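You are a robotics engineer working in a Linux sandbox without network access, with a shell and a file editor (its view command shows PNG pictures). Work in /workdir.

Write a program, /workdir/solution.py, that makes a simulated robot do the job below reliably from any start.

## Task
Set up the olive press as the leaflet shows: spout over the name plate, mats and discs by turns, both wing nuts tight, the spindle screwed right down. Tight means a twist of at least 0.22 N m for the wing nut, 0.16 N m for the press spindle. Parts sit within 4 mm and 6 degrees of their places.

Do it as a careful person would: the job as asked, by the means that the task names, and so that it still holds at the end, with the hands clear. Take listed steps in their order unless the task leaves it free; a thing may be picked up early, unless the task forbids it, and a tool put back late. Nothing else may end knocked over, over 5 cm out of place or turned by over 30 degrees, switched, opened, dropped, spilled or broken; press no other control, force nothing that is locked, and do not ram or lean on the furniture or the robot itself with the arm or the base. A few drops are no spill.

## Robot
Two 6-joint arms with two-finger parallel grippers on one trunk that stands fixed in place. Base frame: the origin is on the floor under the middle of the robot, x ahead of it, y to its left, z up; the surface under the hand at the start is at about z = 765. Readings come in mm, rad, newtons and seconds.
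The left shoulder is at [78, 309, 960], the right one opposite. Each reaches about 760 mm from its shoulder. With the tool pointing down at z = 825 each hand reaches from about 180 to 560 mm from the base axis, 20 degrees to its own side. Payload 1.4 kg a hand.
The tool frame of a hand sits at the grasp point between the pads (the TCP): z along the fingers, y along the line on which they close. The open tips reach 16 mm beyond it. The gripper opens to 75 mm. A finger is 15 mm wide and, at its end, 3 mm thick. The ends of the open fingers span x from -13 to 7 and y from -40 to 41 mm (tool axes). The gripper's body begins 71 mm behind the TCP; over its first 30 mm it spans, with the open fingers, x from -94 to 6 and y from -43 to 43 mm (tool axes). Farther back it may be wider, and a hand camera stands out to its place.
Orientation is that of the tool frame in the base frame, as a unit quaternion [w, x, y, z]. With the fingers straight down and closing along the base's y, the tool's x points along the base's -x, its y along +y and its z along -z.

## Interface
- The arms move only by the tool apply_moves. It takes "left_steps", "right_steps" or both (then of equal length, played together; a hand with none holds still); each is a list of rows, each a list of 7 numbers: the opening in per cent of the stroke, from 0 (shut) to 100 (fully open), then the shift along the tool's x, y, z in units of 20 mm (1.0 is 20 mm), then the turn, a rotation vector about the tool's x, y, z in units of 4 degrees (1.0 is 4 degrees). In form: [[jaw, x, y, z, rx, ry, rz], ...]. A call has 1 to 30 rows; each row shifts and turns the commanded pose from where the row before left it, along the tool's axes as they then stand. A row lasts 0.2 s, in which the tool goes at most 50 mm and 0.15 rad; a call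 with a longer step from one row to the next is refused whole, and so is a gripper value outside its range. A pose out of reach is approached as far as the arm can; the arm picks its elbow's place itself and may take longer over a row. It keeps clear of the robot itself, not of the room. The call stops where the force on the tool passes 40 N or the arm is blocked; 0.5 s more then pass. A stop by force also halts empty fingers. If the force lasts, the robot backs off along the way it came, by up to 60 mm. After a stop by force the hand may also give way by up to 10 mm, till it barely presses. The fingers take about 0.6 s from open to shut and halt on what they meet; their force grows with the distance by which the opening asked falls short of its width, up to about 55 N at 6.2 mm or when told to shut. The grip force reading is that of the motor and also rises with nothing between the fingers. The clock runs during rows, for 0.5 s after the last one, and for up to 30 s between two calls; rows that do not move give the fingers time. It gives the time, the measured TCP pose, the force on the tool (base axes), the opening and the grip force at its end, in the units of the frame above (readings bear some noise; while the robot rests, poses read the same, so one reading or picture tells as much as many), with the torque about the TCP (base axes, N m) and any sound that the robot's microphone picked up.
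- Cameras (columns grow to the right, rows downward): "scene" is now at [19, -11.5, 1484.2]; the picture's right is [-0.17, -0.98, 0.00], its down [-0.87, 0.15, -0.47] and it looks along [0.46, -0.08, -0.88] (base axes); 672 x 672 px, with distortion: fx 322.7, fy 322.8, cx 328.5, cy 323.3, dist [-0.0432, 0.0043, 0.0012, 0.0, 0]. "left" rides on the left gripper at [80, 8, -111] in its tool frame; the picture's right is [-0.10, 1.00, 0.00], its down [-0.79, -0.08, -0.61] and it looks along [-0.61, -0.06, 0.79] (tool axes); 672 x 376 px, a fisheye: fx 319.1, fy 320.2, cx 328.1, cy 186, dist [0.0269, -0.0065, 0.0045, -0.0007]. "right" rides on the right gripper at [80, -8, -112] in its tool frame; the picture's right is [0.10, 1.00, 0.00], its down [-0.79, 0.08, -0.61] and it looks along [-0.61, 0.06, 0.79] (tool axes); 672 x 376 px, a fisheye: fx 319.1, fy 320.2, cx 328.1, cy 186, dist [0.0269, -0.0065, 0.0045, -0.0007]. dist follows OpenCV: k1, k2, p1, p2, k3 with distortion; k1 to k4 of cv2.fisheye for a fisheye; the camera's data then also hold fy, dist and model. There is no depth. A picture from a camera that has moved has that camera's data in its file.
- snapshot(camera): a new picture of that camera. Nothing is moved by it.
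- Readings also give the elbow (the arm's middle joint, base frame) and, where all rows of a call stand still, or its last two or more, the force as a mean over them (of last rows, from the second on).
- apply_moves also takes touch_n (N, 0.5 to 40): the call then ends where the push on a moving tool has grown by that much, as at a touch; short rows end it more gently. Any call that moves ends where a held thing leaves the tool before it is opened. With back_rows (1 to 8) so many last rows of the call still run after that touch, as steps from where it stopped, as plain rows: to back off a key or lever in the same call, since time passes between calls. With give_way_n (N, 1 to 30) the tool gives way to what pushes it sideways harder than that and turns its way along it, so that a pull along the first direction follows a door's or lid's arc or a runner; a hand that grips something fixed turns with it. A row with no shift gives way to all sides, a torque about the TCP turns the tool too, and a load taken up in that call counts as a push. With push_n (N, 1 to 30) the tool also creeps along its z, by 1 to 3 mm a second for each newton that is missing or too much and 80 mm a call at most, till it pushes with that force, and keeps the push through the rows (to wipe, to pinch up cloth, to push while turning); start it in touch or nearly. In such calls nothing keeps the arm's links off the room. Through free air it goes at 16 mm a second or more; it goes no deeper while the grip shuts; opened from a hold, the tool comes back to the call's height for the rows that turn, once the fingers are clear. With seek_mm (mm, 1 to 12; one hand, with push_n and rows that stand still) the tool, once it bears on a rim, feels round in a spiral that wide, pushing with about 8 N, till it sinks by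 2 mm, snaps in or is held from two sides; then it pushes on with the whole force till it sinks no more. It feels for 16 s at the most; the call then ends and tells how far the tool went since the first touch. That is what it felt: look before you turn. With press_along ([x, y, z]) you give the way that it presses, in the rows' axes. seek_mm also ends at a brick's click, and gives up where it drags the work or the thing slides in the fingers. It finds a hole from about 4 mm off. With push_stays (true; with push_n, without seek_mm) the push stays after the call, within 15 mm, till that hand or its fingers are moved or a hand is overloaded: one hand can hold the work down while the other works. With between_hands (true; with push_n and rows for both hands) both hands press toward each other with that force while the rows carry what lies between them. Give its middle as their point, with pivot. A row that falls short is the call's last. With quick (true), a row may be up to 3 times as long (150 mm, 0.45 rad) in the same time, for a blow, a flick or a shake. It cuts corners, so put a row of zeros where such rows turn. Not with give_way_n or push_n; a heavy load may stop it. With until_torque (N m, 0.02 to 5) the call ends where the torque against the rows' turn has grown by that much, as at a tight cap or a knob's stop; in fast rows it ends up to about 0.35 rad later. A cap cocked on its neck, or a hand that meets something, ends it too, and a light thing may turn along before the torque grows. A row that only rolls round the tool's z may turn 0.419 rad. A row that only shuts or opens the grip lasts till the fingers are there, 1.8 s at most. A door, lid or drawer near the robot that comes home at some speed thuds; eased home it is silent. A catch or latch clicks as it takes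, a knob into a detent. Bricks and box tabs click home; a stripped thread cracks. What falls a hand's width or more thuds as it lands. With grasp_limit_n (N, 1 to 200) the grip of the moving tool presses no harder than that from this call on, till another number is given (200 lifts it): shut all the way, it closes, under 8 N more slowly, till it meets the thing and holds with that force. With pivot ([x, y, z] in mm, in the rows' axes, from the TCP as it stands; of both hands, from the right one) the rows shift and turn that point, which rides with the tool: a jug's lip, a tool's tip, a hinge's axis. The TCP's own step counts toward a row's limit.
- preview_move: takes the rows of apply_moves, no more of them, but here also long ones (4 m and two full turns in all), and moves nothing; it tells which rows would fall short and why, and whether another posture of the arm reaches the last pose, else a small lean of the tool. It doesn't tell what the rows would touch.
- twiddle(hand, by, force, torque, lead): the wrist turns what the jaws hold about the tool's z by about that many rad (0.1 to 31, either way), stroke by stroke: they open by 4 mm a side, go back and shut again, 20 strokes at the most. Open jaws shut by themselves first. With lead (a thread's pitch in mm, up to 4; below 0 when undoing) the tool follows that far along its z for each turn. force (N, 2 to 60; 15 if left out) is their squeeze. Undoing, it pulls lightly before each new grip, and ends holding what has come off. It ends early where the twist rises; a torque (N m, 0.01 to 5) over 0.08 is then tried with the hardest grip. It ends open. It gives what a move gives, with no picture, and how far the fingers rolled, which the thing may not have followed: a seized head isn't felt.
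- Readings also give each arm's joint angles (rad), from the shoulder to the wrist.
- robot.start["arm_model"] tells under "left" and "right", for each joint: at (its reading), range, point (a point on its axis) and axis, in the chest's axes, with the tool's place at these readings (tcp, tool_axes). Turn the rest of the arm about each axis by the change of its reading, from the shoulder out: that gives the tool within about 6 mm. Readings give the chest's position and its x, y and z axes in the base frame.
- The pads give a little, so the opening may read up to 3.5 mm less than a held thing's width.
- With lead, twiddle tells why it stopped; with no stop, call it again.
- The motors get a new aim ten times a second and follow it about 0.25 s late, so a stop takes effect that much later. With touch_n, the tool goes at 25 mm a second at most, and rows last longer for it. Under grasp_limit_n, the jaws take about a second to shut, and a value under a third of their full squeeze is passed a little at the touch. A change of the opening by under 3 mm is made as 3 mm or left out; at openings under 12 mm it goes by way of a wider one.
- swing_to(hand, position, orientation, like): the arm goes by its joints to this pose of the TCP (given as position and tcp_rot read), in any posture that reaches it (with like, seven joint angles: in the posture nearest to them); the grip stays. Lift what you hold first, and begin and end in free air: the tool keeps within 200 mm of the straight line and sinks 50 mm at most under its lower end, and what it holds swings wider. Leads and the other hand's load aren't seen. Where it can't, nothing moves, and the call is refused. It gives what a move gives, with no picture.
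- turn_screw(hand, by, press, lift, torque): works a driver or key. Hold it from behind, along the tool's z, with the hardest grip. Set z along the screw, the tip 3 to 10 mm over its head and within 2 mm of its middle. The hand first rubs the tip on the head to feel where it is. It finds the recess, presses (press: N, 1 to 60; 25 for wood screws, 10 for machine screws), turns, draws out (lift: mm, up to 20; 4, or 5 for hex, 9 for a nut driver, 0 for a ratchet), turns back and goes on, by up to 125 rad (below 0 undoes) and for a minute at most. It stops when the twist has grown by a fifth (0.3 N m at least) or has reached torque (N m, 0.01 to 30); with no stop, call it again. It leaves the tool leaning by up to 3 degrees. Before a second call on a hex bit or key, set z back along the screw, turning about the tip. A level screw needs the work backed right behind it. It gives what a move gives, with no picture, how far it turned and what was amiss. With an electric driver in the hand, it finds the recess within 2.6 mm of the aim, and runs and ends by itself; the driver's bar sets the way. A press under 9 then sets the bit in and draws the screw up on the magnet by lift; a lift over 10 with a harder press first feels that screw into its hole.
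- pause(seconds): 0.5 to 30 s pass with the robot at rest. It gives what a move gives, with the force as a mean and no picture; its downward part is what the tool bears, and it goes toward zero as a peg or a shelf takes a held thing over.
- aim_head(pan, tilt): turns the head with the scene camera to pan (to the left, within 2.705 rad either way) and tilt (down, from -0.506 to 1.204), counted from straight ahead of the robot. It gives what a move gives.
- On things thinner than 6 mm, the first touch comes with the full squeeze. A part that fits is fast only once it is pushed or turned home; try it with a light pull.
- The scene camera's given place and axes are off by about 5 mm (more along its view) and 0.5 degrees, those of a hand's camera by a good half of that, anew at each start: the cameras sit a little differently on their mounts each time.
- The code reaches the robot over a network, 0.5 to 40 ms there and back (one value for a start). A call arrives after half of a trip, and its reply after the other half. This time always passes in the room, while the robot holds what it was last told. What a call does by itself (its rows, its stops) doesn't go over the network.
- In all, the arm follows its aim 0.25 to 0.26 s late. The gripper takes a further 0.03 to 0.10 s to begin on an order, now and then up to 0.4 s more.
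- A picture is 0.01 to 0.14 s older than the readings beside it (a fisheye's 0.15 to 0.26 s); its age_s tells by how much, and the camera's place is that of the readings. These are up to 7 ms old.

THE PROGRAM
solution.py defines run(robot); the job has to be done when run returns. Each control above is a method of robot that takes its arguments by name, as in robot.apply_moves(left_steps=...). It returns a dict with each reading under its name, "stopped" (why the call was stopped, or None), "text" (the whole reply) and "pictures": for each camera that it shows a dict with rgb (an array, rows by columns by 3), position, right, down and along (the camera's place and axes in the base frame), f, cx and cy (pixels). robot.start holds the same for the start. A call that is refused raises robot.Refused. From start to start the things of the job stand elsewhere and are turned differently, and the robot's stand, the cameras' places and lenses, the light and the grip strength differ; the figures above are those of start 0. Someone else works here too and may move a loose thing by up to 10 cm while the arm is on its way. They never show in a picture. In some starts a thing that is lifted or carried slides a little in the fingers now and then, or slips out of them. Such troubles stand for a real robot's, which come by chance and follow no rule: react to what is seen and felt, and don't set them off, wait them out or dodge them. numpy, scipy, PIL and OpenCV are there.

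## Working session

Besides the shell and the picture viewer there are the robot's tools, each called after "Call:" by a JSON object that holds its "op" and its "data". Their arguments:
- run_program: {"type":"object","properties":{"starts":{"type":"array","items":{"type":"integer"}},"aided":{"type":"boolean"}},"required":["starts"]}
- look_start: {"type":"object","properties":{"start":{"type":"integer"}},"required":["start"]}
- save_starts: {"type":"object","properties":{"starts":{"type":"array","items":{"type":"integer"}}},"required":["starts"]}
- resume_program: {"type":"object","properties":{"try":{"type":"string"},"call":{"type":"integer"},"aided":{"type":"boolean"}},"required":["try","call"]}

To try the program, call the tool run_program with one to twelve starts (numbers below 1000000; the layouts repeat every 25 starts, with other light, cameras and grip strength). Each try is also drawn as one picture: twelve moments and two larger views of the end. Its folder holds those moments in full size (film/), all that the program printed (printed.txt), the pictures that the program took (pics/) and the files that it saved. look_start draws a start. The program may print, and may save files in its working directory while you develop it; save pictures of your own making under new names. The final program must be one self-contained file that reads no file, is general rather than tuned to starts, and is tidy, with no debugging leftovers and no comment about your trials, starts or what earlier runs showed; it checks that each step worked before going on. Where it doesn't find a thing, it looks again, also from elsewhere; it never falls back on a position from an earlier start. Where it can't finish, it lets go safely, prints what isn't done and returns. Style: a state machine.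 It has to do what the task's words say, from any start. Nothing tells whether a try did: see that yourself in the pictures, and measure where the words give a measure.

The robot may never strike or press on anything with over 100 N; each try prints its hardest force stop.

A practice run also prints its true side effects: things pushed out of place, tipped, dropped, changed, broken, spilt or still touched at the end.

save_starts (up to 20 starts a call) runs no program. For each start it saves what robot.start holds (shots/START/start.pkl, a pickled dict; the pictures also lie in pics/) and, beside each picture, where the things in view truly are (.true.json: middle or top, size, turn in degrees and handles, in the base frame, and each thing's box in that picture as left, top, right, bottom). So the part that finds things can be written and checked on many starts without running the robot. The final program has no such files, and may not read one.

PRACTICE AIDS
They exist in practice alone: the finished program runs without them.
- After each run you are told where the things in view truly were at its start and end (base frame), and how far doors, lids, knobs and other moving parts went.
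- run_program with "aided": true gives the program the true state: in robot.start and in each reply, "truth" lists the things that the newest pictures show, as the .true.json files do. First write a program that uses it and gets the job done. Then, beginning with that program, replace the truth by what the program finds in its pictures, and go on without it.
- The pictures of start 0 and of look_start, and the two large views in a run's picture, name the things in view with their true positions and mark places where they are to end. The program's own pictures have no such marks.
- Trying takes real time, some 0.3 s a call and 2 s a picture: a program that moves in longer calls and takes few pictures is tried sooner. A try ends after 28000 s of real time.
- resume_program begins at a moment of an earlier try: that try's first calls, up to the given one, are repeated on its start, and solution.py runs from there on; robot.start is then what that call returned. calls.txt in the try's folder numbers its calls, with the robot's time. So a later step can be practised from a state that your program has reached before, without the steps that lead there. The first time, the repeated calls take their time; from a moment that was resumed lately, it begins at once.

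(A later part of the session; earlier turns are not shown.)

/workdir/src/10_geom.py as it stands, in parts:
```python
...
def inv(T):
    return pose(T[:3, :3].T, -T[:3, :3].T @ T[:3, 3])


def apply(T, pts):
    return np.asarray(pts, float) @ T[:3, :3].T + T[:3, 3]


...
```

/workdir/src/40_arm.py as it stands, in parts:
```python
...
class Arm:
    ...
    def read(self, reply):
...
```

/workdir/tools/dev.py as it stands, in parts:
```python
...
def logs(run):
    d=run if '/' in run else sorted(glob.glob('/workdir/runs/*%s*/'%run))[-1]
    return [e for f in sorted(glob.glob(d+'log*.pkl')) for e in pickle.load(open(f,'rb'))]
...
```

```bash
cd /workdir && cat src/30_view.py src/32_search.py; sed -n '/^class Body/,$p' src/20_shape.py; cat tools/sub.py tools/fs.py tools/fm.py tools/sm.py tools/lg.sh
```

```text
# ------------------------------------------------------------------ pictures

OPPONENT = np.array([[0.35, 0.45, 0.2], [1.1, -1.1, 0.0], [0.45, 0.45, -0.9]], np.float32)
CONFIRMED = 0.33


class View:
    """One picture with its lens and the camera's pose."""

    def __init__(self, picture):
        self.rgb = np.asarray(picture["rgb"], np.float32)
        self.colour = cv2.GaussianBlur(self.rgb, (0, 0), 0.6) @ OPPONENT.T
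        self.focal = np.array([picture["f"], picture.get("fy", picture["f"])], float)
        self.centre = np.array([picture["cx"], picture["cy"]], float)
        self.dist = np.r_[picture.get("dist", []), np.zeros(5)]
        self.fisheye = picture.get("model") == "fisheye"
        axes = np.column_stack([picture["right"], picture["down"], picture["along"]])
        self.T = pose(rot(rotvec(axes)), picture["position"])
        self.seen, self.felt = {}, None
        rows, columns = np.indices(self.rgb.shape[:2])
        self.free = (np.hypot(columns - self.centre[0], rows - self.centre[1]) < 1.09 * self.focal[0]).astype(np.uint8)
        self.free[:2] = self.free[-2:] = self.free[:, :2] = self.free[:, -2:] = 0

    def cover(self, corners):
        """Leaves out the part of the picture that a convex thing hides."""
        if np.all(apply(inv(self.T), corners)[:, 2] < 0):
            return
        outline = cv2.convexHull(self.project(corners).round().astype(np.int32))
        cv2.fillConvexPoly(self.free, outline, 0)
        cv2.polylines(self.free, [outline], True, 0, 6)

    def pixels(self, c):
        """Pixels of points given in the camera's frame."""
        k = self.dist
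        if self.fisheye:
            r = np.hypot(c[..., 0], c[..., 1]) + 1e-9
            a = np.minimum(np.arctan2(r, c[..., 2]), 1.6)
            s = a * a
            xy = c[..., :2] * (a * (1 + s * (k[0] + s * (k[1] + s * (k[2] + s * k[3])))) / r)[..., None]
        else:
            xy = np.clip(c[..., :2] / np.maximum(c[..., 2:], 1e-3), -3, 3)
            x, y, s = xy[..., 0], xy[..., 1], np.sum(xy * xy, -1)
            skew = np.stack([2 * k[2] * x * y + k[3] * (s + 2 * x * x), k[2] * (s + 2 * y * y) + 2 * k[3] * x * y], -1)
            xy = xy * (1 + s * (k[0] + s * (k[1] + s * k[4])))[..., None] + skew
        return xy * self.focal + self.centre

    def project(self, pts):
        return self.pixels((pts - self.T[:3, 3]) @ self.T[:3, :3])

    def shows(self, uv):
        return sample(self.free, uv, cv2.INTER_NEAREST) > 0

    def unhidden(self, pts, bodies):
        eye, clear = self.T[:3, 3], np.ones(len(pts), bool)
        sight = unit(pts - eye)
        for body in bodies:
            back = inv(body.T)
            to_middle = apply(body.T, body.shape.sphere[0]) - eye
            near = clear & (to_middle @ to_middle - (sight @ to_middle) ** 2 < body.shape.sphere[1] ** 2)
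            if near.any():
                clear[near] = ~body.shape.hides(apply(back, eye), apply(back, pts[near]), -0.35)
        return clear

    def doubt(self, body):
        """The covariance of the body's pose as one picture gives it at best; its distance is the least sure."""
        depth = np.r_[0.2 * (body.p - self.T[:3, 3]) / body.shape.sphere[1], 0, 0, 0]
        return spread(0.2, 0.2, 0.12, 0.12) + np.outer(depth, depth)

    def confirms(self, body):
        return self.seen.get(body, (0, 0))[0] > CONFIRMED

    def refutes(self, body, least):
        share, amount = self.seen.get(body, (0, 0))
        return share < 0.22 and amount > least

    def tints(self, body, others=()):
        """The logarithms of red over green and green over blue at points of the body."""
        uv = self.project(body.core[self.unhidden(body.core, others)])
        return -np.diff(np.log(sample(self.rgb, uv[self.shows(uv)]) + 12), axis=1)


def sample(image, uv, how=cv2.INTER_LINEAR):
    flat = np.asarray(uv, np.float32).reshape(-1, 2)
    padded = np.zeros((len(flat) // 1024 + 1, 1024, 2), np.float32)
    padded.reshape(-1, 2)[:len(flat)] = flat
    values = cv2.remap(image, padded, None, how, borderMode=cv2.BORDER_CONSTANT)
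    return values.reshape(-1, *image.shape[2:])[:len(flat)].reshape(*np.shape(uv)[:-1], *image.shape[2:])


class Outline:
    """The edge points of some bodies that a view should show."""

    def __init__(self, view, bodies, others=(), whole=False):
        eye = view.T[:3, 3]
        rows = []
        for i, body in enumerate(bodies):
            r = body.shape.seen_from(apply(inv(body.T), eye))
            R = body.T[:3, :3].T
            rows.append(np.c_[r[:, :3] @ R + body.p, r[:, 3:6] @ R, r[:, 6:9] @ R, r[:, 9:], np.full(len(r), i)])
        rows = np.vstack(rows)
        rows = rows[whole | view.shows(view.project(rows[:, :3]))]
        rows = rows[view.unhidden(rows[:, :3], [*bodies, *others])]
        self.points, self.hint = rows[:, :3], rows[:, 9:12]
        self.owner = rows[:, -1].astype(int)
        self.faintness = np.array([[body.shape.faintness] for body in bodies])[self.owner]
        self.uv = view.project(self.points)
        run = (view.project(self.points + 0.1 * rows[:, 3:6]) - self.uv) * 10
        self.run = unit(run)
        self.normal = self.run[:, ::-1] * [1, -1]
        outward = np.sum((view.project(self.points + 0.3 * rows[:, 6:9]) - self.uv) * self.normal, 1)
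        self.normal[outward < 0] *= -1
        self.weight = rows[:, 12] * np.minimum(np.linalg.norm(run, axis=1) / 5.0, 1.0)
        self.slope = np.stack([np.sum((view.project(self.points + 0.05 * e) - self.uv) * self.normal, 1) * 20
                               for e in np.eye(3)], 1)

    def motion(self, centre):
        """How each point moves across its edge, in pixels, for a shift and a turn about the centre."""
        return np.c_[self.slope, np.cross(self.points - centre, self.slope)]

    def steps(self, view, reach):
        """The strength of the colour step across each edge point, at each pixel out to reach."""
        across = np.arange(-reach - 1, reach + 2)[None, :, None, None] * self.normal[:, None, None]
        uv = self.uv[:, None, None] + across + np.array([-2.0, -0.7, 0.7, 2.0])[:, None] * self.run[:, None, None]
        colour = sample(view.colour, uv).mean(2)
        step = (colour[:, 2:] - colour[:, :-2]) * (170.0 / (colour[:, 1:-1, :1] + 50.0))
        unsure = 1 - np.linalg.norm(self.hint, axis=1, keepdims=True)
        strength = np.maximum(1.3 * np.sum(step * unit(self.hint)[:, None], 2), unsure * np.linalg.norm(step, axis=2))
        free = view.shows(uv[:, :, 1])
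        return strength * self.faintness, free[:, 2:] & free[:, :-2]

    def search(self, view, reach, keep=4):
        """Offsets and credibility of the best few picture edges near each point."""
        s, free = self.steps(view, reach + 1)
        mid, before, after = s[:, 1:-1], s[:, :-2], s[:, 2:]
        peak = np.where((mid > before) & (mid >= after) & free[:, :-2] & free[:, 2:], mid, 0.0)
        offset = np.arange(-reach, reach + 1) + np.clip(0.5 * (after - before) / (2 * mid - before - after + 1e-6), -1, 1)
        best = np.argsort(-peak, 1)[:, :keep]
        peak = np.take_along_axis(peak, best, 1)
        credit = peak ** 2 / (peak ** 2 + 14.0 ** 2) * np.sqrt(peak / (peak[:, :1] + 1e-6))
        return np.take_along_axis(offset, best, 1), credit


def snap(view, o, centre, cov):
    """Of many shifts and turns about a centre, drawn from a covariance, the one that best lays an outline on the picture."""
    root = np.linalg.cholesky(cov)
    J = o.motion(centre) @ root
    reach = int(min(3.5 * np.linalg.norm(J, axis=1).max(), 40)) + 3
    s, free = o.steps(view, reach)
    ridges = free * (s >= np.roll(s, 1, 1)) * (s >= np.roll(s, -1, 1)) * s ** 2 / (s ** 2 + 24.0 ** 2)
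    random, best = np.random.default_rng(0), np.zeros((40, 6))
    for scale, blur in ((1.2, 2.0), (0.4, 1.5), (0.15, 1.2), (0.06, 0.9)):
        credit = np.minimum(cv2.GaussianBlur(ridges, (9, 1), blur) * blur * 2.5, 1) * o.weight[:, None]
        draws = np.vstack([best, np.tile(best, (100, 1)) + scale * random.normal(size=(4000, 6))])
        cells = np.clip(np.float32(draws) @ np.float32(J.T) + (reach + 0.5), 0, 2 * reach).astype(np.int32)
        cells += np.arange(len(J), dtype=np.int32) * (2 * reach + 1)
        best = draws[np.argsort(0.2 * np.sum(draws ** 2, 1) - np.float32(credit).take(cells).sum(1))[:40]]
    return root @ best[0]


def fit(view, bodies, cov, others=(), reaches=(10, 4, 2), means=None):
    """Moves the camera and the bodies, within their joint covariance, onto the picture's edges.

    Gives each body's share of edge found, the weight of its edge in view, and the new covariance.
    """
    movers = [view, *bodies]
    means = means or [m.T for m in movers]
    prior = np.linalg.inv(cov)
    for reach in reaches:
        o = Outline(view, bodies, others)
        offsets, credit = o.search(view, reach)
        J = np.zeros((len(o.uv), len(cov)))
        J[:, :6] = -o.motion(view.T[:3, 3])
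        for i, body in enumerate(bodies):
            J[o.owner == i, 6 * i + 6:6 * i + 12] = o.motion(body.p)[o.owner == i]
        gone = np.concatenate([difference(m.T, T) for m, T in zip(movers, means)])
        x = np.zeros(len(cov))
        for width in np.geomspace(max(reach / 2.0, 0.9), max(reach / 6.0, 0.7), 8):
            miss = offsets - (J @ x)[:, None]
            match = credit * np.exp(-0.5 * (miss / width) ** 2)
            match *= (o.weight / (match.sum(1) + 0.25) / (1.5 * width) ** 2)[:, None]
            H = (J.T * match.sum(1)) @ J + prior
            x = np.linalg.solve(H, J.T @ np.sum(match * offsets, 1) - prior @ gone)
        for i, m in enumerate(movers):
            m.T = nudged(m.T, x[6 * i:6 * i + 6])
    found = np.max(credit * np.exp(-0.5 * (offsets - (J @ x)[:, None]) ** 2), 1, initial=0.0)
    amount = np.bincount(o.owner, o.weight, len(bodies))
    return np.bincount(o.owner, o.weight * found, len(bodies)) / (amount + 1.0), amount, np.linalg.inv(H)


def fit_one(view, body, cov, others=(), reaches=(10, 4, 2)):
    """Fits one body with the camera held still."""
    share, amount, cov = fit(view, [body], block_diag(FIXED, cov), others, reaches)
    return share[0], amount[0], cov[6:, 6:]


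# ------------------------------------------------------------------ searching a picture

HINTS = np.array([ANY, GREEN, RED, YELLOW, LIGHT], float)
DIRECTIONS, CELLS = 16, 56


class EdgeMaps:
    """For each colour hint and direction, how well each pixel's neighbourhood shows such an edge."""

    def __init__(self, view):
        self.view = view
        gain = 170.0 / (view.colour[..., :1] + 50.0)
        gx, gy = (cv2.Sobel(view.colour, -1, *axis, scale=0.25) * gain for axis in ((1, 0), (0, 1)))
        whole = np.sum(gx * gx + gy * gy, 2) + 1e-3
        self.maps = np.zeros((len(HINTS), DIRECTIONS, *whole.shape), np.uint8)
        disc = cv2.getStructuringElement(cv2.MORPH_ELLIPSE, (5, 5))
        for k in range(DIRECTIONS):
            step = gx * np.float32(np.cos(2 * np.pi * k / DIRECTIONS)) + gy * np.float32(np.sin(2 * np.pi * k / DIRECTIONS))
            power = np.sum(step * step, 2)
            square = (power / whole) ** 3
            for i, hint in enumerate(HINTS):
                s = (1.3 * np.maximum(step @ hint.astype(np.float32), 0)) ** 2 if hint.any() else power
                near = cv2.dilate((square * 250 * s / (s + 22.0 ** 2)).astype(np.uint8), disc)
                self.maps[i, k] = (cv2.blur(near, (3, 3)) + 1) * view.free

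    def best_shift(self, body, span):
        """The score and the pose of the body's best match within a square about its place."""
        o = Outline(self.view, [body], whole=True)
        total = np.cumsum(o.weight)
        chosen = np.searchsorted(total, (np.arange(48) + 0.5) / 48 * total[-1])
        hint = np.argmax(o.hint[chosen] @ HINTS.T, 1)
        way = np.round(np.arctan2(*o.normal[chosen].T[::-1]) * DIRECTIONS / (2 * np.pi)).astype(int) % DIRECTIONS
        knots, cells = np.linspace(-0.5, 0.5, 4), np.linspace(-0.5, 0.5, CELLS)
        blend = (np.vander(cells, 4) @ np.linalg.inv(np.vander(knots))).astype(np.float32)
        shifts = span * np.stack(np.meshgrid(knots, knots, [0.0], indexing="ij"), -1)[:, :, 0]
        uv = self.view.project(o.points[chosen, None, None] + shifts).astype(np.float32) + 0.5
        height, width = self.view.free.shape
        u, v = (np.clip(blend @ uv[..., i] @ blend.T, 0, n - 1).astype(np.int32) for i, n in enumerate((width, height)))
        hits = self.maps.take(v * width + u + ((hint * DIRECTIONS + way) * height * width).astype(np.int32)[:, None, None])
        score = hits.sum(0, np.int32) / (250.0 * (0.7 * np.maximum(np.count_nonzero(hits, 0), 24) + 0.3 * 48))
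        i, j = np.unravel_index(score.argmax(), score.shape)
        return score[i, j], pose(p=(span * cells[i], span * cells[j], 0)) @ body.T

    def candidates(self, body, stances, centres, span, most, plausible=lambda body: True):
        """The best few poses of a body in any of these stances near any of these places."""
        found = [self.best_shift(body.copy(pose(p=centre) @ stance), span) for centre in centres for stance in stances]
        kept = []
        for score, T in sorted(found, key=lambda f: -f[0])[:60]:
            crowd = sum(np.linalg.norm(T[:3, 3] - other[:3, 3]) < 25 for other in kept)
            if score > 0.3 and len(kept) < most and crowd < 2 and plausible(body.copy(T)):
                kept.append(T)
        return kept


def tiles(lo, hi, span):
    xs, ys = ((a + b) / 2 + span * (np.arange(n) - (n - 1) / 2) for a, b in zip(lo, hi) for n in [int((b - a) / span) + 1])
    return [np.array([x, y, TABLE]) for x in xs for y in ys]


def evidence_for(views, body, others):
    fits = [fit_one(view, body.copy(), spread(1, 1, 1, 2), others, (5, 2)) for view in views
            if np.linalg.norm(body.p - view.T[:3, 3]) < 520]
    return sum((share - 0.27) * amount for share, amount, _ in fits)


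def likeliest(views, choices, others):
    """That one of several poses or shapes of a thing for which the pictures hold the most evidence."""
    return max(choices, key=lambda body: evidence_for(views, body, others))


def retwist(views, body, degrees, others, reluctance=1.0):
    """Turns a part about its axis, by up to so many degrees, if the pictures speak clearly for that."""
    def worth(angle):
        mark = Body(body.name, MARKS.get(body.name, body.shape), body.T @ turned(np.radians(angle)))
        doubt = reluctance * PARTS[body.name].reluctance * min(np.sqrt(abs(angle) / 30), 1)
        return evidence_for(views, mark, others + [body] * (body.name in MARKS)) - doubt
    body.T = body.T @ turned(np.radians(max(range(-degrees, degrees + 1, 4), key=worth)))
class Body:
    """A shape at a pose, in the room or on the tool of the arm that holds it."""

    def __init__(self, name, shape, T):
        self.name, self.shape, self.local, self.holder = name, shape, np.array(T, float), None

    @property
    def T(self):
        return self.holder.T @ self.local if self.holder else self.local

    @T.setter
    def T(self, T):
        self.local = inv(self.holder.T) @ T if self.holder else T

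    @property
    def p(self):
        return self.T[:3, 3]

    @property
    def core(self):
        return apply(self.T, self.shape.core)

    @property
    def axes(self):
        """Takes a shift and a turn of the local pose into the room's axes."""
        return np.kron(np.eye(2), self.holder.T[:3, :3]) if self.holder else np.eye(6)

    def shift(self, x):
        self.local = nudged(self.local, x)

    def copy(self, T=None):
        return Body(self.name, self.shape, self.T if T is None else T)
def sub(f,a,b):
    f=f if '/' in f else __import__('glob').glob('/workdir/src/%s*'%f)[0]
    s=open(f).read(); assert s.count(a)==1,(f,s.count(a),a); open(f,'w').write(s.replace(a,b))
# fs.py RUNglob [part]: fit attempts
import sys,glob,re,collections
for d in sorted(sum([glob.glob('/workdir/runs/%s*/'%g) for g in sys.argv[1].split(',')],[])):
    try: L=open(d+'log.txt').read().split('\n')
    except: continue
    out=[];cur=None
    for l in L:
        m=re.match(r'\d+ \d+s (\w+) (\w*) ?(.*)',l)
        if m:
            cur=None
            if m.group(1)=='FIT': cur=[m.group(2),m.group(3),0]; out.append(cur)
        elif cur and 'lower' in l: cur[2]+=1
    if len(sys.argv)>2: print(d.split('/')[-2],*['%s:%d'%(re.sub(r'(l|r)\w+ (w\d+) o\d+ ',r'\1 \2 ',o[1]),o[2]) for o in out if o[0]==sys.argv[2]],sep=' | ')
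    else: print(d.split('/')[-2],*['%s%d'%(o[0][:2],o[2]) for o in out])
# fm.py RUNs : miss at start of lowering, and outcome
import sys,glob,re,collections,numpy as np
for g in sys.argv[1].split(','):
    D=collections.defaultdict(list)
    for d in sorted(glob.glob('/workdir/runs/%s*/'%g)):
        if d[-13:-1] in('028_start120','028_start121'): continue
        for l in open(d+'log.txt'):
            m=re.match(r'\d+ \d+s FIT (\w+)',l)
            if m: part=m.group(1)
            m=re.search(r'lower (\w+) mouth .* from \[(.*)\] to',l)
            if m: v=[float(x) for x in m.group(2).split()]; D[part].append((m.group(1)=='True',np.hypot(*v[:2]),v[2]))
    print(g,*['%s n%d ok%.2f xy%.1f/%.1f z%.1f~%.1f'%(k,len(v),v[:,0].mean(),np.median(v[v[:,0]>0,1]),np.median(v[v[:,0]==0,1]) if (v[:,0]==0).any() else 0,v[:,2].mean(),v[:,2].std()) for k,v in D.items() for v in [np.array(v)]],sep='\n  ')
# sm.py RUN [maxlines]: setbacks per start with log line numbers
import sys,glob,re
H=int(sys.argv[2]) if len(sys.argv)>2 else 7
for d in sorted(glob.glob('/workdir/runs/%s*/'%sys.argv[1])):
    L=open(d+'log.txt').read().split('\n'); last=[l for l in L if re.match(r'\d+ \d+s',l)][-1]
    print('==',d.split('/')[-2],*last.split()[:2]); seen={}
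    for i,l in enumerate(L):
        l=re.sub(r'^( +settle \d)+','',l)
        if re.search(r'^[A-Z]|SOUND|Error|STOP|SHORT|SWING',l) and 'torque grew' not in l: seen.setdefault(l.replace('Setback with the ','').strip()[:110],[]).append(i+1)
    for k,v in list(seen.items())[:H]: print(' ',v[0],k,'x%d'%len(v) if len(v)>1 else '')
#!/bin/bash
# lg.sh RUN from to [grep]
d=$(ls -d /workdir/runs/*$1* | tail -1); sed -n "${2:-1},${3:-9999}p" $d/log.txt | grep -E "${4:-.}" | sed 's/  */ /g; s/\[ /[/g; s/ \]/]/g; s/\([0-9]\)\.\([] ]\)/\1\2/g; s/-0\([] ]\)/0\1/g; s/\.0\([], ]\)/\1/g; s/,//g; s/TRUE/T/' | cut -c1-${W:-150}
```

```bash
cd /workdir && cat tools/dev.py | head -60; ls runs | tr '\n' ' '; du -sh runs
```

```text
import glob,pickle,sys,os,time
from PIL import Image
for f in sorted(glob.glob('/workdir/src/*.py')): exec(compile(open(f).read(),f,'exec'))
np.set_printoptions(precision=2,suppress=True,linewidth=170)
def logs(run):
    d=run if '/' in run else sorted(glob.glob('/workdir/runs/*%s*/'%run))[-1]
    return [e for f in sorted(glob.glob(d+'log*.pkl')) for e in pickle.load(open(f,'rb'))]
def draw(view,bodies,others=(),scale=2,crop=None,label='',col=(0,255,255)):
    im=cv2.resize(view.rgb.astype(np.uint8),None,fx=scale,fy=scale,interpolation=cv2.INTER_CUBIC)
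    if bodies:
        o=Outline(view,bodies,others)
        for uv in o.uv:
            p=np.round((uv+.5)*scale-.5).astype(int); cv2.circle(im,tuple(map(int,p)),1 if scale>=3 else 0,col,-1)
            if scale<3: cv2.circle(im,(int(p[0])+1,int(p[1])),0,col,-1)
    if crop is not None:
        c,r=crop; c=(np.array(c)*scale).astype(int); r=int(r*scale)
        im=cv2.getRectSubPix(im,(2*r,2*r),(float(c[0]),float(c[1])))
    if view.fisheye: im=im[::-1,::-1].copy()
    cv2.putText(im,label,(3,14),0,.5,(255,255,0),1)
    return im
def sheet(ims,cols=2,out='/workdir/tmp/m.png'):
    h=max(i.shape[0] for i in ims);w=max(i.shape[1] for i in ims)
    W=np.zeros((h*((len(ims)+cols-1)//cols),w*min(cols,len(ims)),3),np.uint8)
    for i,im in enumerate(ims): W[(i//cols)*h:(i//cols)*h+im.shape[0],(i%cols)*w:(i%cols)*w+im.shape[1]]=im
    Image.fromarray(W).save(out)
if os.path.exists('/workdir/tmp/m.png'): os.remove('/workdir/tmp/m.png')
def plot(series,w=400,h=220,label='',ylim=None):
    im=np.full((h,w,3),255,np.uint8); X=np.concatenate([s[0] for s in series]); Y=np.concatenate([s[1] for s in series]); x0,x1=X.min(),X.max(); y0,y1=ylim or (Y.min(),Y.max())
    f=lambda x,y:np.c_[(np.array(x)-x0)/(x1-x0+1e-9)*(w-10)+5,h-5-(np.array(y)-y0)/(y1-y0+1e-9)*(h-25)].astype(np.int32)
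    cv2.polylines(im,[f([x0,x1],[0,0])],False,(200,200,200))
    for s,c in zip(series,[(200,0,0),(0,140,0),(0,0,220),(0,0,0),(200,0,200),(0,170,170)]*9): cv2.polylines(im,[f(*s)],False,c,1,cv2.LINE_AA)
    cv2.putText(im,'%s x %.3g..%.3g y %.4g..%.4g'%(label,x0,x1,y0,y1),(3,12),0,.4,(0,0,0)); return im
U6=np.array([1,1,1,57.3,57.3,57.3])
NAMES={'press part tray':'tray','olive press base':'base','oil pan':'pan','centre pin':'pin','steel disc':'disc','filled olive mat':'mat','pressing block':'block','cross beam':'beam','wing nut':'nut','press spindle':'spindle','olive press leaflet':'leaflet'}
HEIGHT = dict(pan=20.5, pin=72, mat=12.0, disc=5.0, block=26.0, beam=20.0, nut=22.0, spindle=61.0)
003_start16 004_start0 005_start0 006_start0 007_start0 007_start1 008_start0 009_start0 009_start1 009_start16 009_start3 010_start1 011_start1 012_start10 013_start10 014_start10 015_start10 016_start10 017_start10 018_start10 019_start25 019_start26 019_start28 019_start29 019_start30 019_start36 019_start37 019_start38 019_start41 019_start44 019_start45 019_start46 020_start10 021_start10 022_start10 022_start2 023_start10 024_start10 025_start50 025_start53 025_start54 025_start55 025_start56 025_start61 025_start62 025_start63 025_start66 025_start67 025_start69 025_start71 026_start75 026_start79 026_start81 026_start89 026_start92 026_start95 026_start96 026_start97 027_start75 027_start79 027_start81 027_start89 027_start92 027_start96 028_start100 028_start103 028_start104 028_start105 028_start106 028_start111 028_start113 028_start116 028_start117 028_start120 028_start121 028_start124 029_start104 030_start104 031_start100 032_start104 033_start100 033_start101 033_start102 033_start104 033_start105 033_start107 033_start111 033_start112 033_start114 033_start119 033_start120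 033_start122 1.3G	runs
```

```bash
cd /workdir && ls runs/*/log000.pkl; cat > tmp/pin.py <<'E'
exec(open('/workdir/tools/dev.py').read())
for r in sys.argv[1:]:
    L=logs(r); print(r)
    for i,e in enumerate(L):
        if 'bodies' not in e: continue
        P=[T for n,T in e['bodies'] if n=='pin']; t=[t for t in e['truth'] or [] if t['name']=='centre pin']; B=[T for n,T in e['bodies'] if n=='base'][0]
        tb=[t for t in e['truth'] or [] if t['name']=='olive press base']
        s=[s for s in e['seen'] if s[0]=='pin']
        if P and np.linalg.norm((inv(B)@P[0])[:3,3]-[0,0,35.9])<5 and s and i<int(os.environ.get('N',75)):
            o=inv(B)@P[0]; print(i,e['cam'][0],'foot',o[:2,3],'top',apply(o,[0,0,72])[:2],'%.2f/%d'%s[0][1:],'d%.0f'%np.linalg.norm(e['T'][:3,3]-apply(P[0],[0,0,72])), (t[0]['centre'],t[0]['tilt']) if t else '',tb[0]['centre'][:2] if tb else '')
E
python tmp/pin.py 033_start102
```

```text
runs/029_start104/log000.pkl
runs/032_start104/log000.pkl
runs/033_start102/log000.pkl
runs/033_start122/log000.pkl
033_start102
15 l foot [-0.28 -0.09] top [-0.38 -0.29] 0.78/36 d285 ([512.0, -60.0, 837.0], 0) [511.0, -60.0]
16 r foot [ 0.68 -0.28] top [ 1.12 -0.58] 0.71/45 d159 ([512.0, -60.0, 837.0], 0) [511.0, -60.0]
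19 r foot [ 0.65 -0.15] top [-2.69 -0.63] 0.66/24 d157 ([512.0, -60.0, 837.0], 0) [511.0, -60.0]
20 l foot [0.3  2.62] top [0.91 5.49] 0.61/31 d298 ([512.0, -60.0, 837.0], 0) [511.0, -60.0]
21 r foot [ 0.88 -0.18] top [-0.34 -0.09] 0.67/22 d154 ([512.0, -61.0, 837.0], 0) [511.0, -60.0]
22 l foot [ 0.83 -0.19] top [ 0.07 -0.03] 0.63/23 d302 ([512.0, -61.0, 837.0], 0) [511.0, -60.0]
24 r foot [0.8  0.35] top [-0.38  0.24] 0.64/48 d140 ([512.0, -60.0, 837.0], 0) [511.0, -60.0]
27 l foot [0.7  0.28] top [-5.4   1.99] 0.68/34 d146 ([512.0, -60.0, 837.0], 0) [511.0, -60.0]
29 l foot [0.68 0.14] top [0.18 0.79] 0.62/39 d141 ([512.0, -60.0, 837.0], 0) [511.0, -60.0]
31 l foot [ 0.62 -0.16] top [-1.58  0.82] 0.63/41 d139 ([512.0, -60.0, 837.0], 0) [511.0, -60.0]
32 r foot [ 0.7  -0.12] top [-1.04  0.76] 0.43/17 d297 ([512.0, -60.0, 837.0], 0) [511.0, -60.0]
34 l foot [ 0.64 -0.21] top [-1.47  1.1 ] 0.72/46 d145 ([512.0, -60.0, 837.0], 0) [511.0, -60.0]
37 r foot [0.63 0.09] top [ 0.37 -1.8 ] 0.65/25 d154 ([512.0, -60.0, 837.0], 0) [511.0, -60.0]
38 l foot [0.85 2.7 ] top [0.15 2.75] 0.50/21 d301 ([512.0, -60.0, 837.0], 0) [511.0, -60.0]
39 l foot [0.55 0.17] top [ 0.15 -0.8 ] 0.71/6 d302 ([512.0, -60.0, 837.0], 0) [511.0, -60.0]
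40 r foot [0.56 0.28] top [ 0.98 -1.41] 0.63/37 d146 ([512.0, -60.0, 837.0], 0) [511.0, -60.0]
41 l foot [ 0.33 -0.48] top [ 2.47 -2.68] 0.66/18 d292 ([512.0, -60.0, 837.0], 0) [511.0, -60.0]
42 l foot [ 0.34 -0.56] top [ 2.31 -2.81] 0.72/17 d295 ([512.0, -60.0, 837.0], 0) [511.0, -60.0]
43 l foot [-1.1  0.9] top [-3.07  2.01] 0.75/25 d146 ([512.0, -60.0, 837.0], 0) [511.0, -60.0]
44 r foot [-1.6   1.09] top [-1.9   1.44] 0.52/14 d303 ([512.0, -60.0, 837.0], 0) [511.0, -60.0]
45 r foot [ 1.12 -0.13] top [ 0.92 -0.31] 0.61/10 d303 ([512.0, -60.0, 837.0], 0) [511.0, -60.0]
46 l foot [ 1.04 -0.3 ] top [ 0.66 -0.08] 0.54/32 d149 ([512.0, -60.0, 837.0], 0) [511.0, -60.0]
49 l foot [ 0.88 -0.17] top [-0.07  1.57] 0.70/20 d152 ([512.0, -60.0, 837.0], 0) [511.0, -60.0]
50 r foot [ 0.88 -0.01] top [-0.01  1.24] 0.48/17 d302 ([512.0, -60.0, 837.0], 0) [511.0, -60.0]
51 r foot [ 0.63 -0.05] top [-0.54  0.83] 0.67/13 d302 ([512.0, -60.0, 837.0], 0) [511.0, -60.0]
52 l foot [ 0.43 -0.3 ] top [0.35 1.63] 0.66/24 d153 ([512.0, -60.0, 837.0], 0) [511.0, -60.0]
56 l foot [0.6  0.13] top [-0.82 -0.2 ] 0.84/9 d249 ([512.0, -60.0, 837.0], 0) [511.0, -60.0]
```

```bash
cd /workdir && ls runs/033_start102 | head -20; ls runs/025_start50 | head; for d in runs/0{19,25,26,28,33}*; do grep -A3 'INSPECT pin' $d/log.txt 2>/dev/null | grep -o 'TRUE.*' | tail -1 | sed 's/ LOW.*//; s/TRUE//; s/y-\?[0-9]*//' | tr '\n' ' '; done; echo; grep -n -i 'pin\|PAN_' src/25_parts.py
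```

```text
calls.txt
film.png
log.txt
log000.pkl
log060.pkl
log120.pkl
printed.txt
solution.py
trace.txt
calls.txt
film.png
log.pkl
log.txt
printed.txt
solution.py
states.pkl
trace.txt
 [511.0, -61.0] z801.0  t0  [511.0, -61.0] z801.0  t0  [512.0, -60.0] z801.0  t0  [545.0, -7.0] z801.0  t0  [511.0, -61.0] z801.0  t0  [512.0, -60.0] z801.0  t0  [511.0, -61.0] z801.0  t0  [511.0, -61.0] z801.0  t0  [553.0, -13.0] z801.0  t0  [512.0, -61.0] z801.0  t0  [511.0, -61.0] z801.0  t0  [512.0, -61.0] z801.0  t0  [512.0, -61.0] z801.0  t0  [511.0, -60.0] z801.0  t0  [545.0, -7.0] z801.0  t0  [512.0, -60.0] z801.0  t0  [512.0, -61.0] z801.0  t0  [552.0, -15.0] z801.0  t0  [511.0, -60.0] z801.0  t0  [512.0, -61.0] z801.0  t0  [512.0, -60.0] z801.0  t0  [511.0, -60.0] z801.0  t0  [511.0, -60.0] z801.0  t0  [511.0, -60.0] z801.0  t0  [512.0, -60.0] z801.0  t0  [511.0, -60.0] z801.0  t0  [544.0, -7.0] z801.0  t0  [511.0, -61.0] z801.0  t0  [511.0, -60.0] z801.0  t0  [512.0, -60.0] z801.0  t0  [512.0, -60.0] z801.0  t0  [511.0, -61.0] z801.0  t0  [512.0, -60.0] z801.0  t0  [512.0, -61.0] z801.0  t0 
9:PAN_PLATFORM, PIN_LENGTH = 14.0, 72.0
83:def pan_shape():
97:def pin_shape():
99:    s.rod((0, 0, 3), (0, 0, PIN_LENGTH - 3), 5.85)
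100:    s.circle(4.15, PIN_LENGTH + 0.2, (1, 1), rim=2.5)
102:    s.tube(5.8, 3, PIN_LENGTH - 3)
103:    s.tube(4.1, 0, PIN_LENGTH)
173:def spindle_shape():
193:TRAYS = (tray_shape([(65, -5), (65, 95), (-35, 5), (-35, 100)], pin=((70, -95), 14.8, 25.6, 7.15)),
194:         tray_shape([(-70, -5)], [(-45, -100), (45, -100)], spindle=((-60, 100), 16.4, 29.8, 9.0)))
196:SHAPES = dict(tray=tray_shape(), leaflet=leaflet_shape(), base=base_shape(), pan=pan_shape(), pin=pin_shape(), disc=disc_shape(),
197:              mat=mat_shape(), block=block_shape(), beam=beam_shape(), nut=nut_shape(), spindle=spindle_shape())
```

```bash
cd /workdir && for r in 033_start100 033_start101; do n=$(grep -n 'FIT pin' runs/$r/log.txt | head -1 | cut -d: -f1); W=130 tools/lg.sh $r $n $((n+16)); echo; done; python tools/sm.py 033 8
```

```text
61 399s FIT pin right w12 o28 p20 h-9
 [13]r pin 0.57/41 d0.6/0.5 [507.2 -58.4 820] y-10 t0.6 T [509 -58] z821 y164 t1
 [14]l pin 0.71/24 d1.0/0.7 [506.7 -58.4 820.9] y-10 t0.8 T [509 -58] z821 y164 t1
 settle 4 lower True mouth [-0.2 -0.2 10.5] from [-1 0.8 0.9] to [0 1.3 1.2]
76 437s INSPECT pin 
 [15]l pin 0.70/32 d2.9/4.4 [511.8 -59.7 801.4] y0 t4.4 T [511 -60] z801 y163 t0
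 [16]r pin 0.56/45 d2.4/4.1 [509.4 -59.5 800.8] y0 t0.5 T [511 -60] z801 y163 t0
78 442s PICK mat right w59 o75 p19 h-29
 [17]r mat 0.81/158 d0.3/0.3 [423.7 -238 785.1] y-29 t0.4 T [426 -238] z785 y-91 t0 pin 0.56/46 [6.4 5.6]
 closed 58.5 miss [-0.3 1.2 0.5]
 [18]r mat 0.73/152 d1.0/0.9 [422.5 -238.3 807.4] y-29 t0.3 T [424 -238] z807 y-91 t0 pin 0.57/41 [8.4 7.1]
90 466s CARRY mat 
92 472s FIT mat right w60 o68 p19 h1
 [19]r mat 0.76/152 d0.9/0.6 [508.3 -60.7 888] y-1 t0.7 T [509 -61] z888 y-63 t1 pin 0.47/21 [3.2 0.7]
 [20]l mat 0.36/34 d0.2/0 [508.1 -60.7 888.1] y-1 t0.7 T [509 -61] z888 y-63 t1 pin 0.70/40 [2.9 -5.6]
 settle 4 lower True mouth [2.9 -5.6 62.2] from [-0.7 -2.8 0.2] to [-0.1 0.4 -1.7]
111 523s INSPECT mat 

68 416s FIT pin right w12 o28 p24 h-10
 [14]r pin 0.54/44 d3.3/1.2 [516.1 -60.9 818.5] y-10 t1.8 T [515 -65] z819 y159 t1
 [15]l pin 0.70/22 d1.8/3.3 [516.7 -61.6 820] y-10 t1.5 T [515 -65] z819 y159 t1
 settle 4 lower True mouth [0.5 0.2 10.5] from [0.2 -0.8 3.4] to [-0.2 1.2 1.9]
83 456s INSPECT pin 
 [16]l pin 0.72/32 d0.4/4.2 [514.1 -57.3 801.2] y0 t4.2 T [512 -61] z801 y159 t0
 [17]r pin 0.41/55 d7.3/2.2 [521.2 -56.4 802.5] y0 t5.6 T [512 -61] z801 y159 t0
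Setback with the pin: it sits 7.4 mm and 1.7 degrees off.
85 459s RECOVER pin 
85 459s PICK pin right w12 o28 p25 h-7
 [18]r pin 0.52/61 d7.3/1.5 [515 -57.6 806.2] y-9 t4.9 T [512 -61] z801 y159 t0
Setback with the pin: it lies otherwise than it seemed.
91 467s RECOVER pin 
91 467s PICK pin right w12 o28 p21 h38
 [19]r pin 0.48/53 d1.0/4.1 [514.1 -57.4 806.2] y31 t3 T [512 -61] z801 y159 t0
Setback with the pin: it lies otherwise than it seemed.
94 471s RECOVER pin 

== 033_start100 746 3147s
  97 STOP 238 stopped in row 10 (left hand): the held thing left the tool; the commanded pose is now the measured o 
  98 mat: stopped in row 10 (left hand): the held thing left the tool; the commanded pose is now the measured one. 
== 033_start101 1205 6792s
  45 pin: it sits 7.4 mm and 1.7 degrees off. 
  49 pin: it lies otherwise than it seemed. x2
  144 STOP 332 stopped in row 10 (right hand): the held thing left the tool; the commanded pose is now the measured  
  145 block: stopped in row 10 (right hand): the held thing left the tool; the commanded pose is now the measured on 
  459 STOP 1166 stopped in row 1 (right hand): the held thing left the tool; the commanded pose is now the measured  
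  460 spindle: stopped in row 1 (right hand): the held thing left the tool; the commanded pose is now the measured o 
  472 spindle: the fingers shut to 20 mm, not 12. 
  476 spindle: the fingers shut to 21 mm, not 12. 
== 033_start102 1321 8221s
  138 nut: it is not where it was. 
  266 STOP 703 stopped in row 7 (right hand): the held thing left the tool; the commanded pose is now the measured o 
  267 nut: stopped in row 7 (right hand): the held thing left the tool; the commanded pose is now the measured one. 
  382 STOP 997 stopped in row 15 (right hand): the held thing left the tool; the commanded pose is now the measured  
  395 STOP 1027 stopped in row 6 (right hand): the held thing left the tool; the commanded pose is now the measured  
  396 spindle: stopped in row 6 (right hand): the held thing left the tool; the commanded pose is now the measured o x2
  405 STOP 1041 stopped in row 6 (right hand): the held thing left the tool; the commanded pose is now the measured  
  514 The press is set up. 
== 033_start104 799 3468s
  134 beam: something is in the fingers' way. 
== 033_start105 1056 5479s
== 033_start107 810 3502s
  48 STOP 93 stopped in row 6 (right hand): the held thing left the tool; the commanded pose is now the measured on 
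  49 mat: stopped in row 6 (right hand): the held thing left the tool; the commanded pose is now the measured one. 
  207 nut: something is in the fingers' way. 
  233 SWING 601 [2.  1.2 6.7] None 
== 033_start111 1194 6769s
== 033_start112 1075 5775s
  400 STOP 1061 stopped in row 1 (right hand): the held thing left the tool; the commanded pose is now the measured  
  401 spindle: stopped in row 1 (right hand): the held thing left the tool; the commanded pose is now the measured o x2
  405 STOP 1071 stopped in row 1 (right hand): the held thing left the tool; the commanded pose is now the measured  
== 033_start114 1165 6759s
  77 mat: something is in the fingers' way. 
  388 spindle: the fingers shut to 21 mm, not 12. x2
  400 spindle: the fingers shut to 16 mm, not 12. 
== 033_start119 700 2821s
== 033_start120 786 3503s
  160 SWING 413 [1.7 0.6 5.9] None 
  248 STOP 673 stopped in row 15 (right hand): the held thing left the tool; the commanded pose is now the measured  
== 033_start122 1298 8160s
  74 mat: something is in the fingers' way. 
  252 nut: it is not where it was. 
  384 spindle: the fingers shut to 20 mm, not 15. x2
  488 The press is set up. 
```

```bash
cd /workdir && cat tools/lk.py && python tools/lk.py 033_start102 16,19,20,27,41,43 3 3 55 pin
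```

```text
# lk.py RUN i,i,i cols scale [radius [body]] : logged looks with overlay
exec(open('/workdir/tools/dev.py').read())
L=logs(sys.argv[1]); ims=[]
for i in map(int,sys.argv[2].split(',')):
    d=L[i]; v=View(dict(d['pic'],rgb=cv2.imdecode(d['pic']['rgb'],1))); B=[]
    if 'T' in d:
        v.T=d['T']; v.free=np.unpackbits(d['free']).reshape(v.free.shape); B=[Body(n,SHAPES[n],T) for n,T in d['bodies']]
    crop=None
    if len(sys.argv)>5:
        p=apply(d['tool'],[0,0,15]) if 'tool' in d else np.array([480,-60,800.])
        if len(sys.argv)>6: p=min((b.p for b in B if b.name==sys.argv[6]),key=lambda q:np.linalg.norm(q-p))+HEIGHT.get(sys.argv[6],20)/2*UP
        crop=(v.project(p),float(sys.argv[5]))
    ims.append(draw(v,B if not os.environ.get('RAW') else [],scale=float(sys.argv[4]),crop=crop,label='%d %s'%(i,d.get('tag',''))))
sheet(ims,int(sys.argv[3]))
```

View /workdir/tmp/m.png

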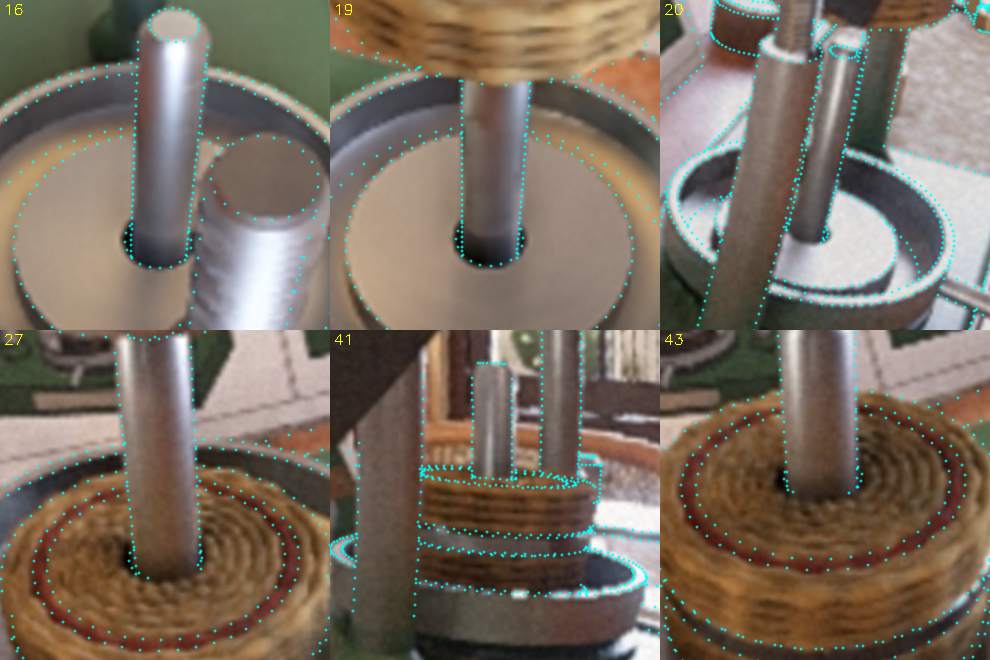

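```bash
cd /workdir && grep -E '^(99[4-9]|102[5-9]|104[0-2]) ' runs/033_start102/trace.txt | cut -c1-190; echo; grep -E '^(10(59|6[0-2]|69|7[0-2])) ' runs/033_start112/trace.txt | cut -c1-190; echo;  grep -E '^(116[4-7]) ' runs/033_start101/trace.txt | cut -c1-190; W=130 tools/lg.sh 033_start112 392 410
```

```text
994 r line<settle rows10  pos[509.1, -131.9, 964.6] open 56.8 grip 0 F[-1.9, -1.0, -1.5] tz 0.03
995 r line<close_on rows11  pos[508.2, -131.8, 947.2] open 56.8 grip 0 F[5.8, 1.4, 0.8] tz 0.07
996 r set_jaws<close_on<screw rows1 {'grasp_limit_n': 22} pos[508.9, -133.1, 947.4] open 40.3 grip 18 F[3.6, 2.3, 0.8] tz -0.04
997 r wind<screw rows15 {'until_torque': 0.2} pos[509.0, -113.4, 949.2] open 13.9 grip 0 F[6.7, 5.5, 2.7] tz -0.08
998 r let_go<screw rows4  pos[505.6, -116.3, 949.2] open 57.2 grip 0 F[0.1, 0.8, -0.5] tz 0.02
999 r let_go<screw rows8  pos[506.4, -118.9, 989.7] open 57.2 grip 0 F[-5.9, -3.7, -3.4] tz 0.01
1026 r swing [0. 0. 0.] open 22.9 
1027 r travel<go<carry rows21  pos[524.8, -215.1, 962.4] open 0.0 grip 43 F[-2.6, 0.0, 0.1] tz -0.01
1028 r set_jaws<recover rows1  pos[524.8, -215.2, 961.7] open 41.1 grip 0 F[-0.7, 0.1, -0.9] tz 0.01
1029 r swing [0. 0. 0.] open 41.1 
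1040 r set_jaws<close_on<pick rows1 {'grasp_limit_n': 45} pos[450.4, -199.6, 799.4] open 10.1 grip 42 F[-1.2, -0.3, 0.3] tz -0.02
1041 r line<pick rows10  pos[456.2, -198.3, 821.7] open 0.0 grip 41 F[-1.4, -0.1, -2.9] tz 0.07
1042 r set_jaws<recover rows1  pos[456.4, -198.9, 821.2] open 27.9 grip 0 F[-0.2, 0.0, -1.2] tz -0.01

1059 r line<close_on rows11  pos[503.5, -50.6, 959.1] open 28.4 grip 0 F[0.8, 0.1, 0.0] tz 0.00
1060 r line<settle rows10  pos[502.6, -49.2, 958.7] open 28.4 grip 0 F[0.6, -0.1, -0.7] tz -0.01
1061 r set_jaws<close_on<screw rows1 {'grasp_limit_n': 22} pos[500.2, -47.7, 965.2] open 11.3 grip 19 F[3.3, 0.1, 0.9] tz -0.07
1062 r set_jaws<recover rows1  pos[499.8, -47.6, 965.0] open 28.1 grip 0 F[0.8, -0.1, 0.9] tz 0.00
1069 r line<settle rows10  pos[502.5, -48.7, 960.4] open 28.1 grip 0 F[-5.1, -0.8, -1.5] tz 0.03
1070 r line<settle rows10  pos[504.1, -50.6, 959.8] open 28.1 grip 0 F[-1.7, 0.0, 0.1] tz 0.04
1071 r set_jaws<close_on<screw rows1 {'grasp_limit_n': 22} pos[500.0, -46.7, 964.7] open 11.0 grip 22 F[0.5, -0.4, -0.3] tz -0.07
1072 r set_jaws<recover rows1  pos[499.9, -46.5, 964.6] open 28.1 grip 0 F[0.3, -0.3, -0.7] tz -0.01

1164 r line<settle rows10  pos[507.8, -48.9, 968.8] open 27.6 grip 0 F[3.0, 0.2, 0.3] tz -0.01
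1165 r line<close_on rows11  pos[513.9, -48.0, 954.3] open 27.6 grip 0 F[1.2, -0.3, 0.5] tz 0.01
1166 r set_jaws<close_on<screw rows1 {'grasp_limit_n': 22} pos[513.6, -44.9, 959.4] open 10.3 grip 26 F[-0.5, -0.5, -0.5] tz 0.00
1167 r set_jaws<recover rows1  pos[513.6, -44.8, 959.2] open 28.2 grip 0 F[1.0, 0.1, 0.6] tz 0.00
 closed 10.6 miss [-1.1 1.5 1.4]
 wind r 100 tz 0.10 open 10.4
 [137]r spindle 0.60/110 d0.3/0.3 [507.5 -64 902.9] y21 t0.3 T [510 -60] z904 y21 t0
1046 5634s SCREW spindle right w12 o28 p33 h44
 closed 10.4 miss [1.6 0.2 0.8]
 wind r 81 tz 0.01 open 10.4
 [138]r spindle 0.69/110 d0.5/0.1 [507.2 -64.2 902.3] y120 t0.1 T [510 -60] z903 y-59 t0
1057 5697s SCREW spindle right w12 o28 p56 h97
 STOP 1061 stopped in row 1 (right hand): the held thing left the tool; the commanded pose is now the measured one
Setback with the spindle: stopped in row 1 (right hand): the held thing left the tool; the commanded pose is now the measured one.
1061 5724s RECOVER spindle 
 [139]r spindle 0.68/107 d0.3/3.3 [507.1 -64.1 902.4] y117 t0.1 T [510 -60] z903 y-63 t0
1065 5735s SCREW spindle right w12 o28 p56 h98
 STOP 1071 stopped in row 1 (right hand): the held thing left the tool; the commanded pose is now the measured one
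Setback with the spindle: stopped in row 1 (right hand): the held thing left the tool; the commanded pose is now the measured one.
1071 5765s RECOVER spindle 
 [140]r spindle 0.63/108 d0.7/2.9 [506.9 -63.8 902.1] y114 t0.3 T [510 -60] z903 y-66 t0
1075 5775s SCREW spindle right w12 o28 p56 h95
 closed 12.6 miss [-1.2 2.9 3.2]
```

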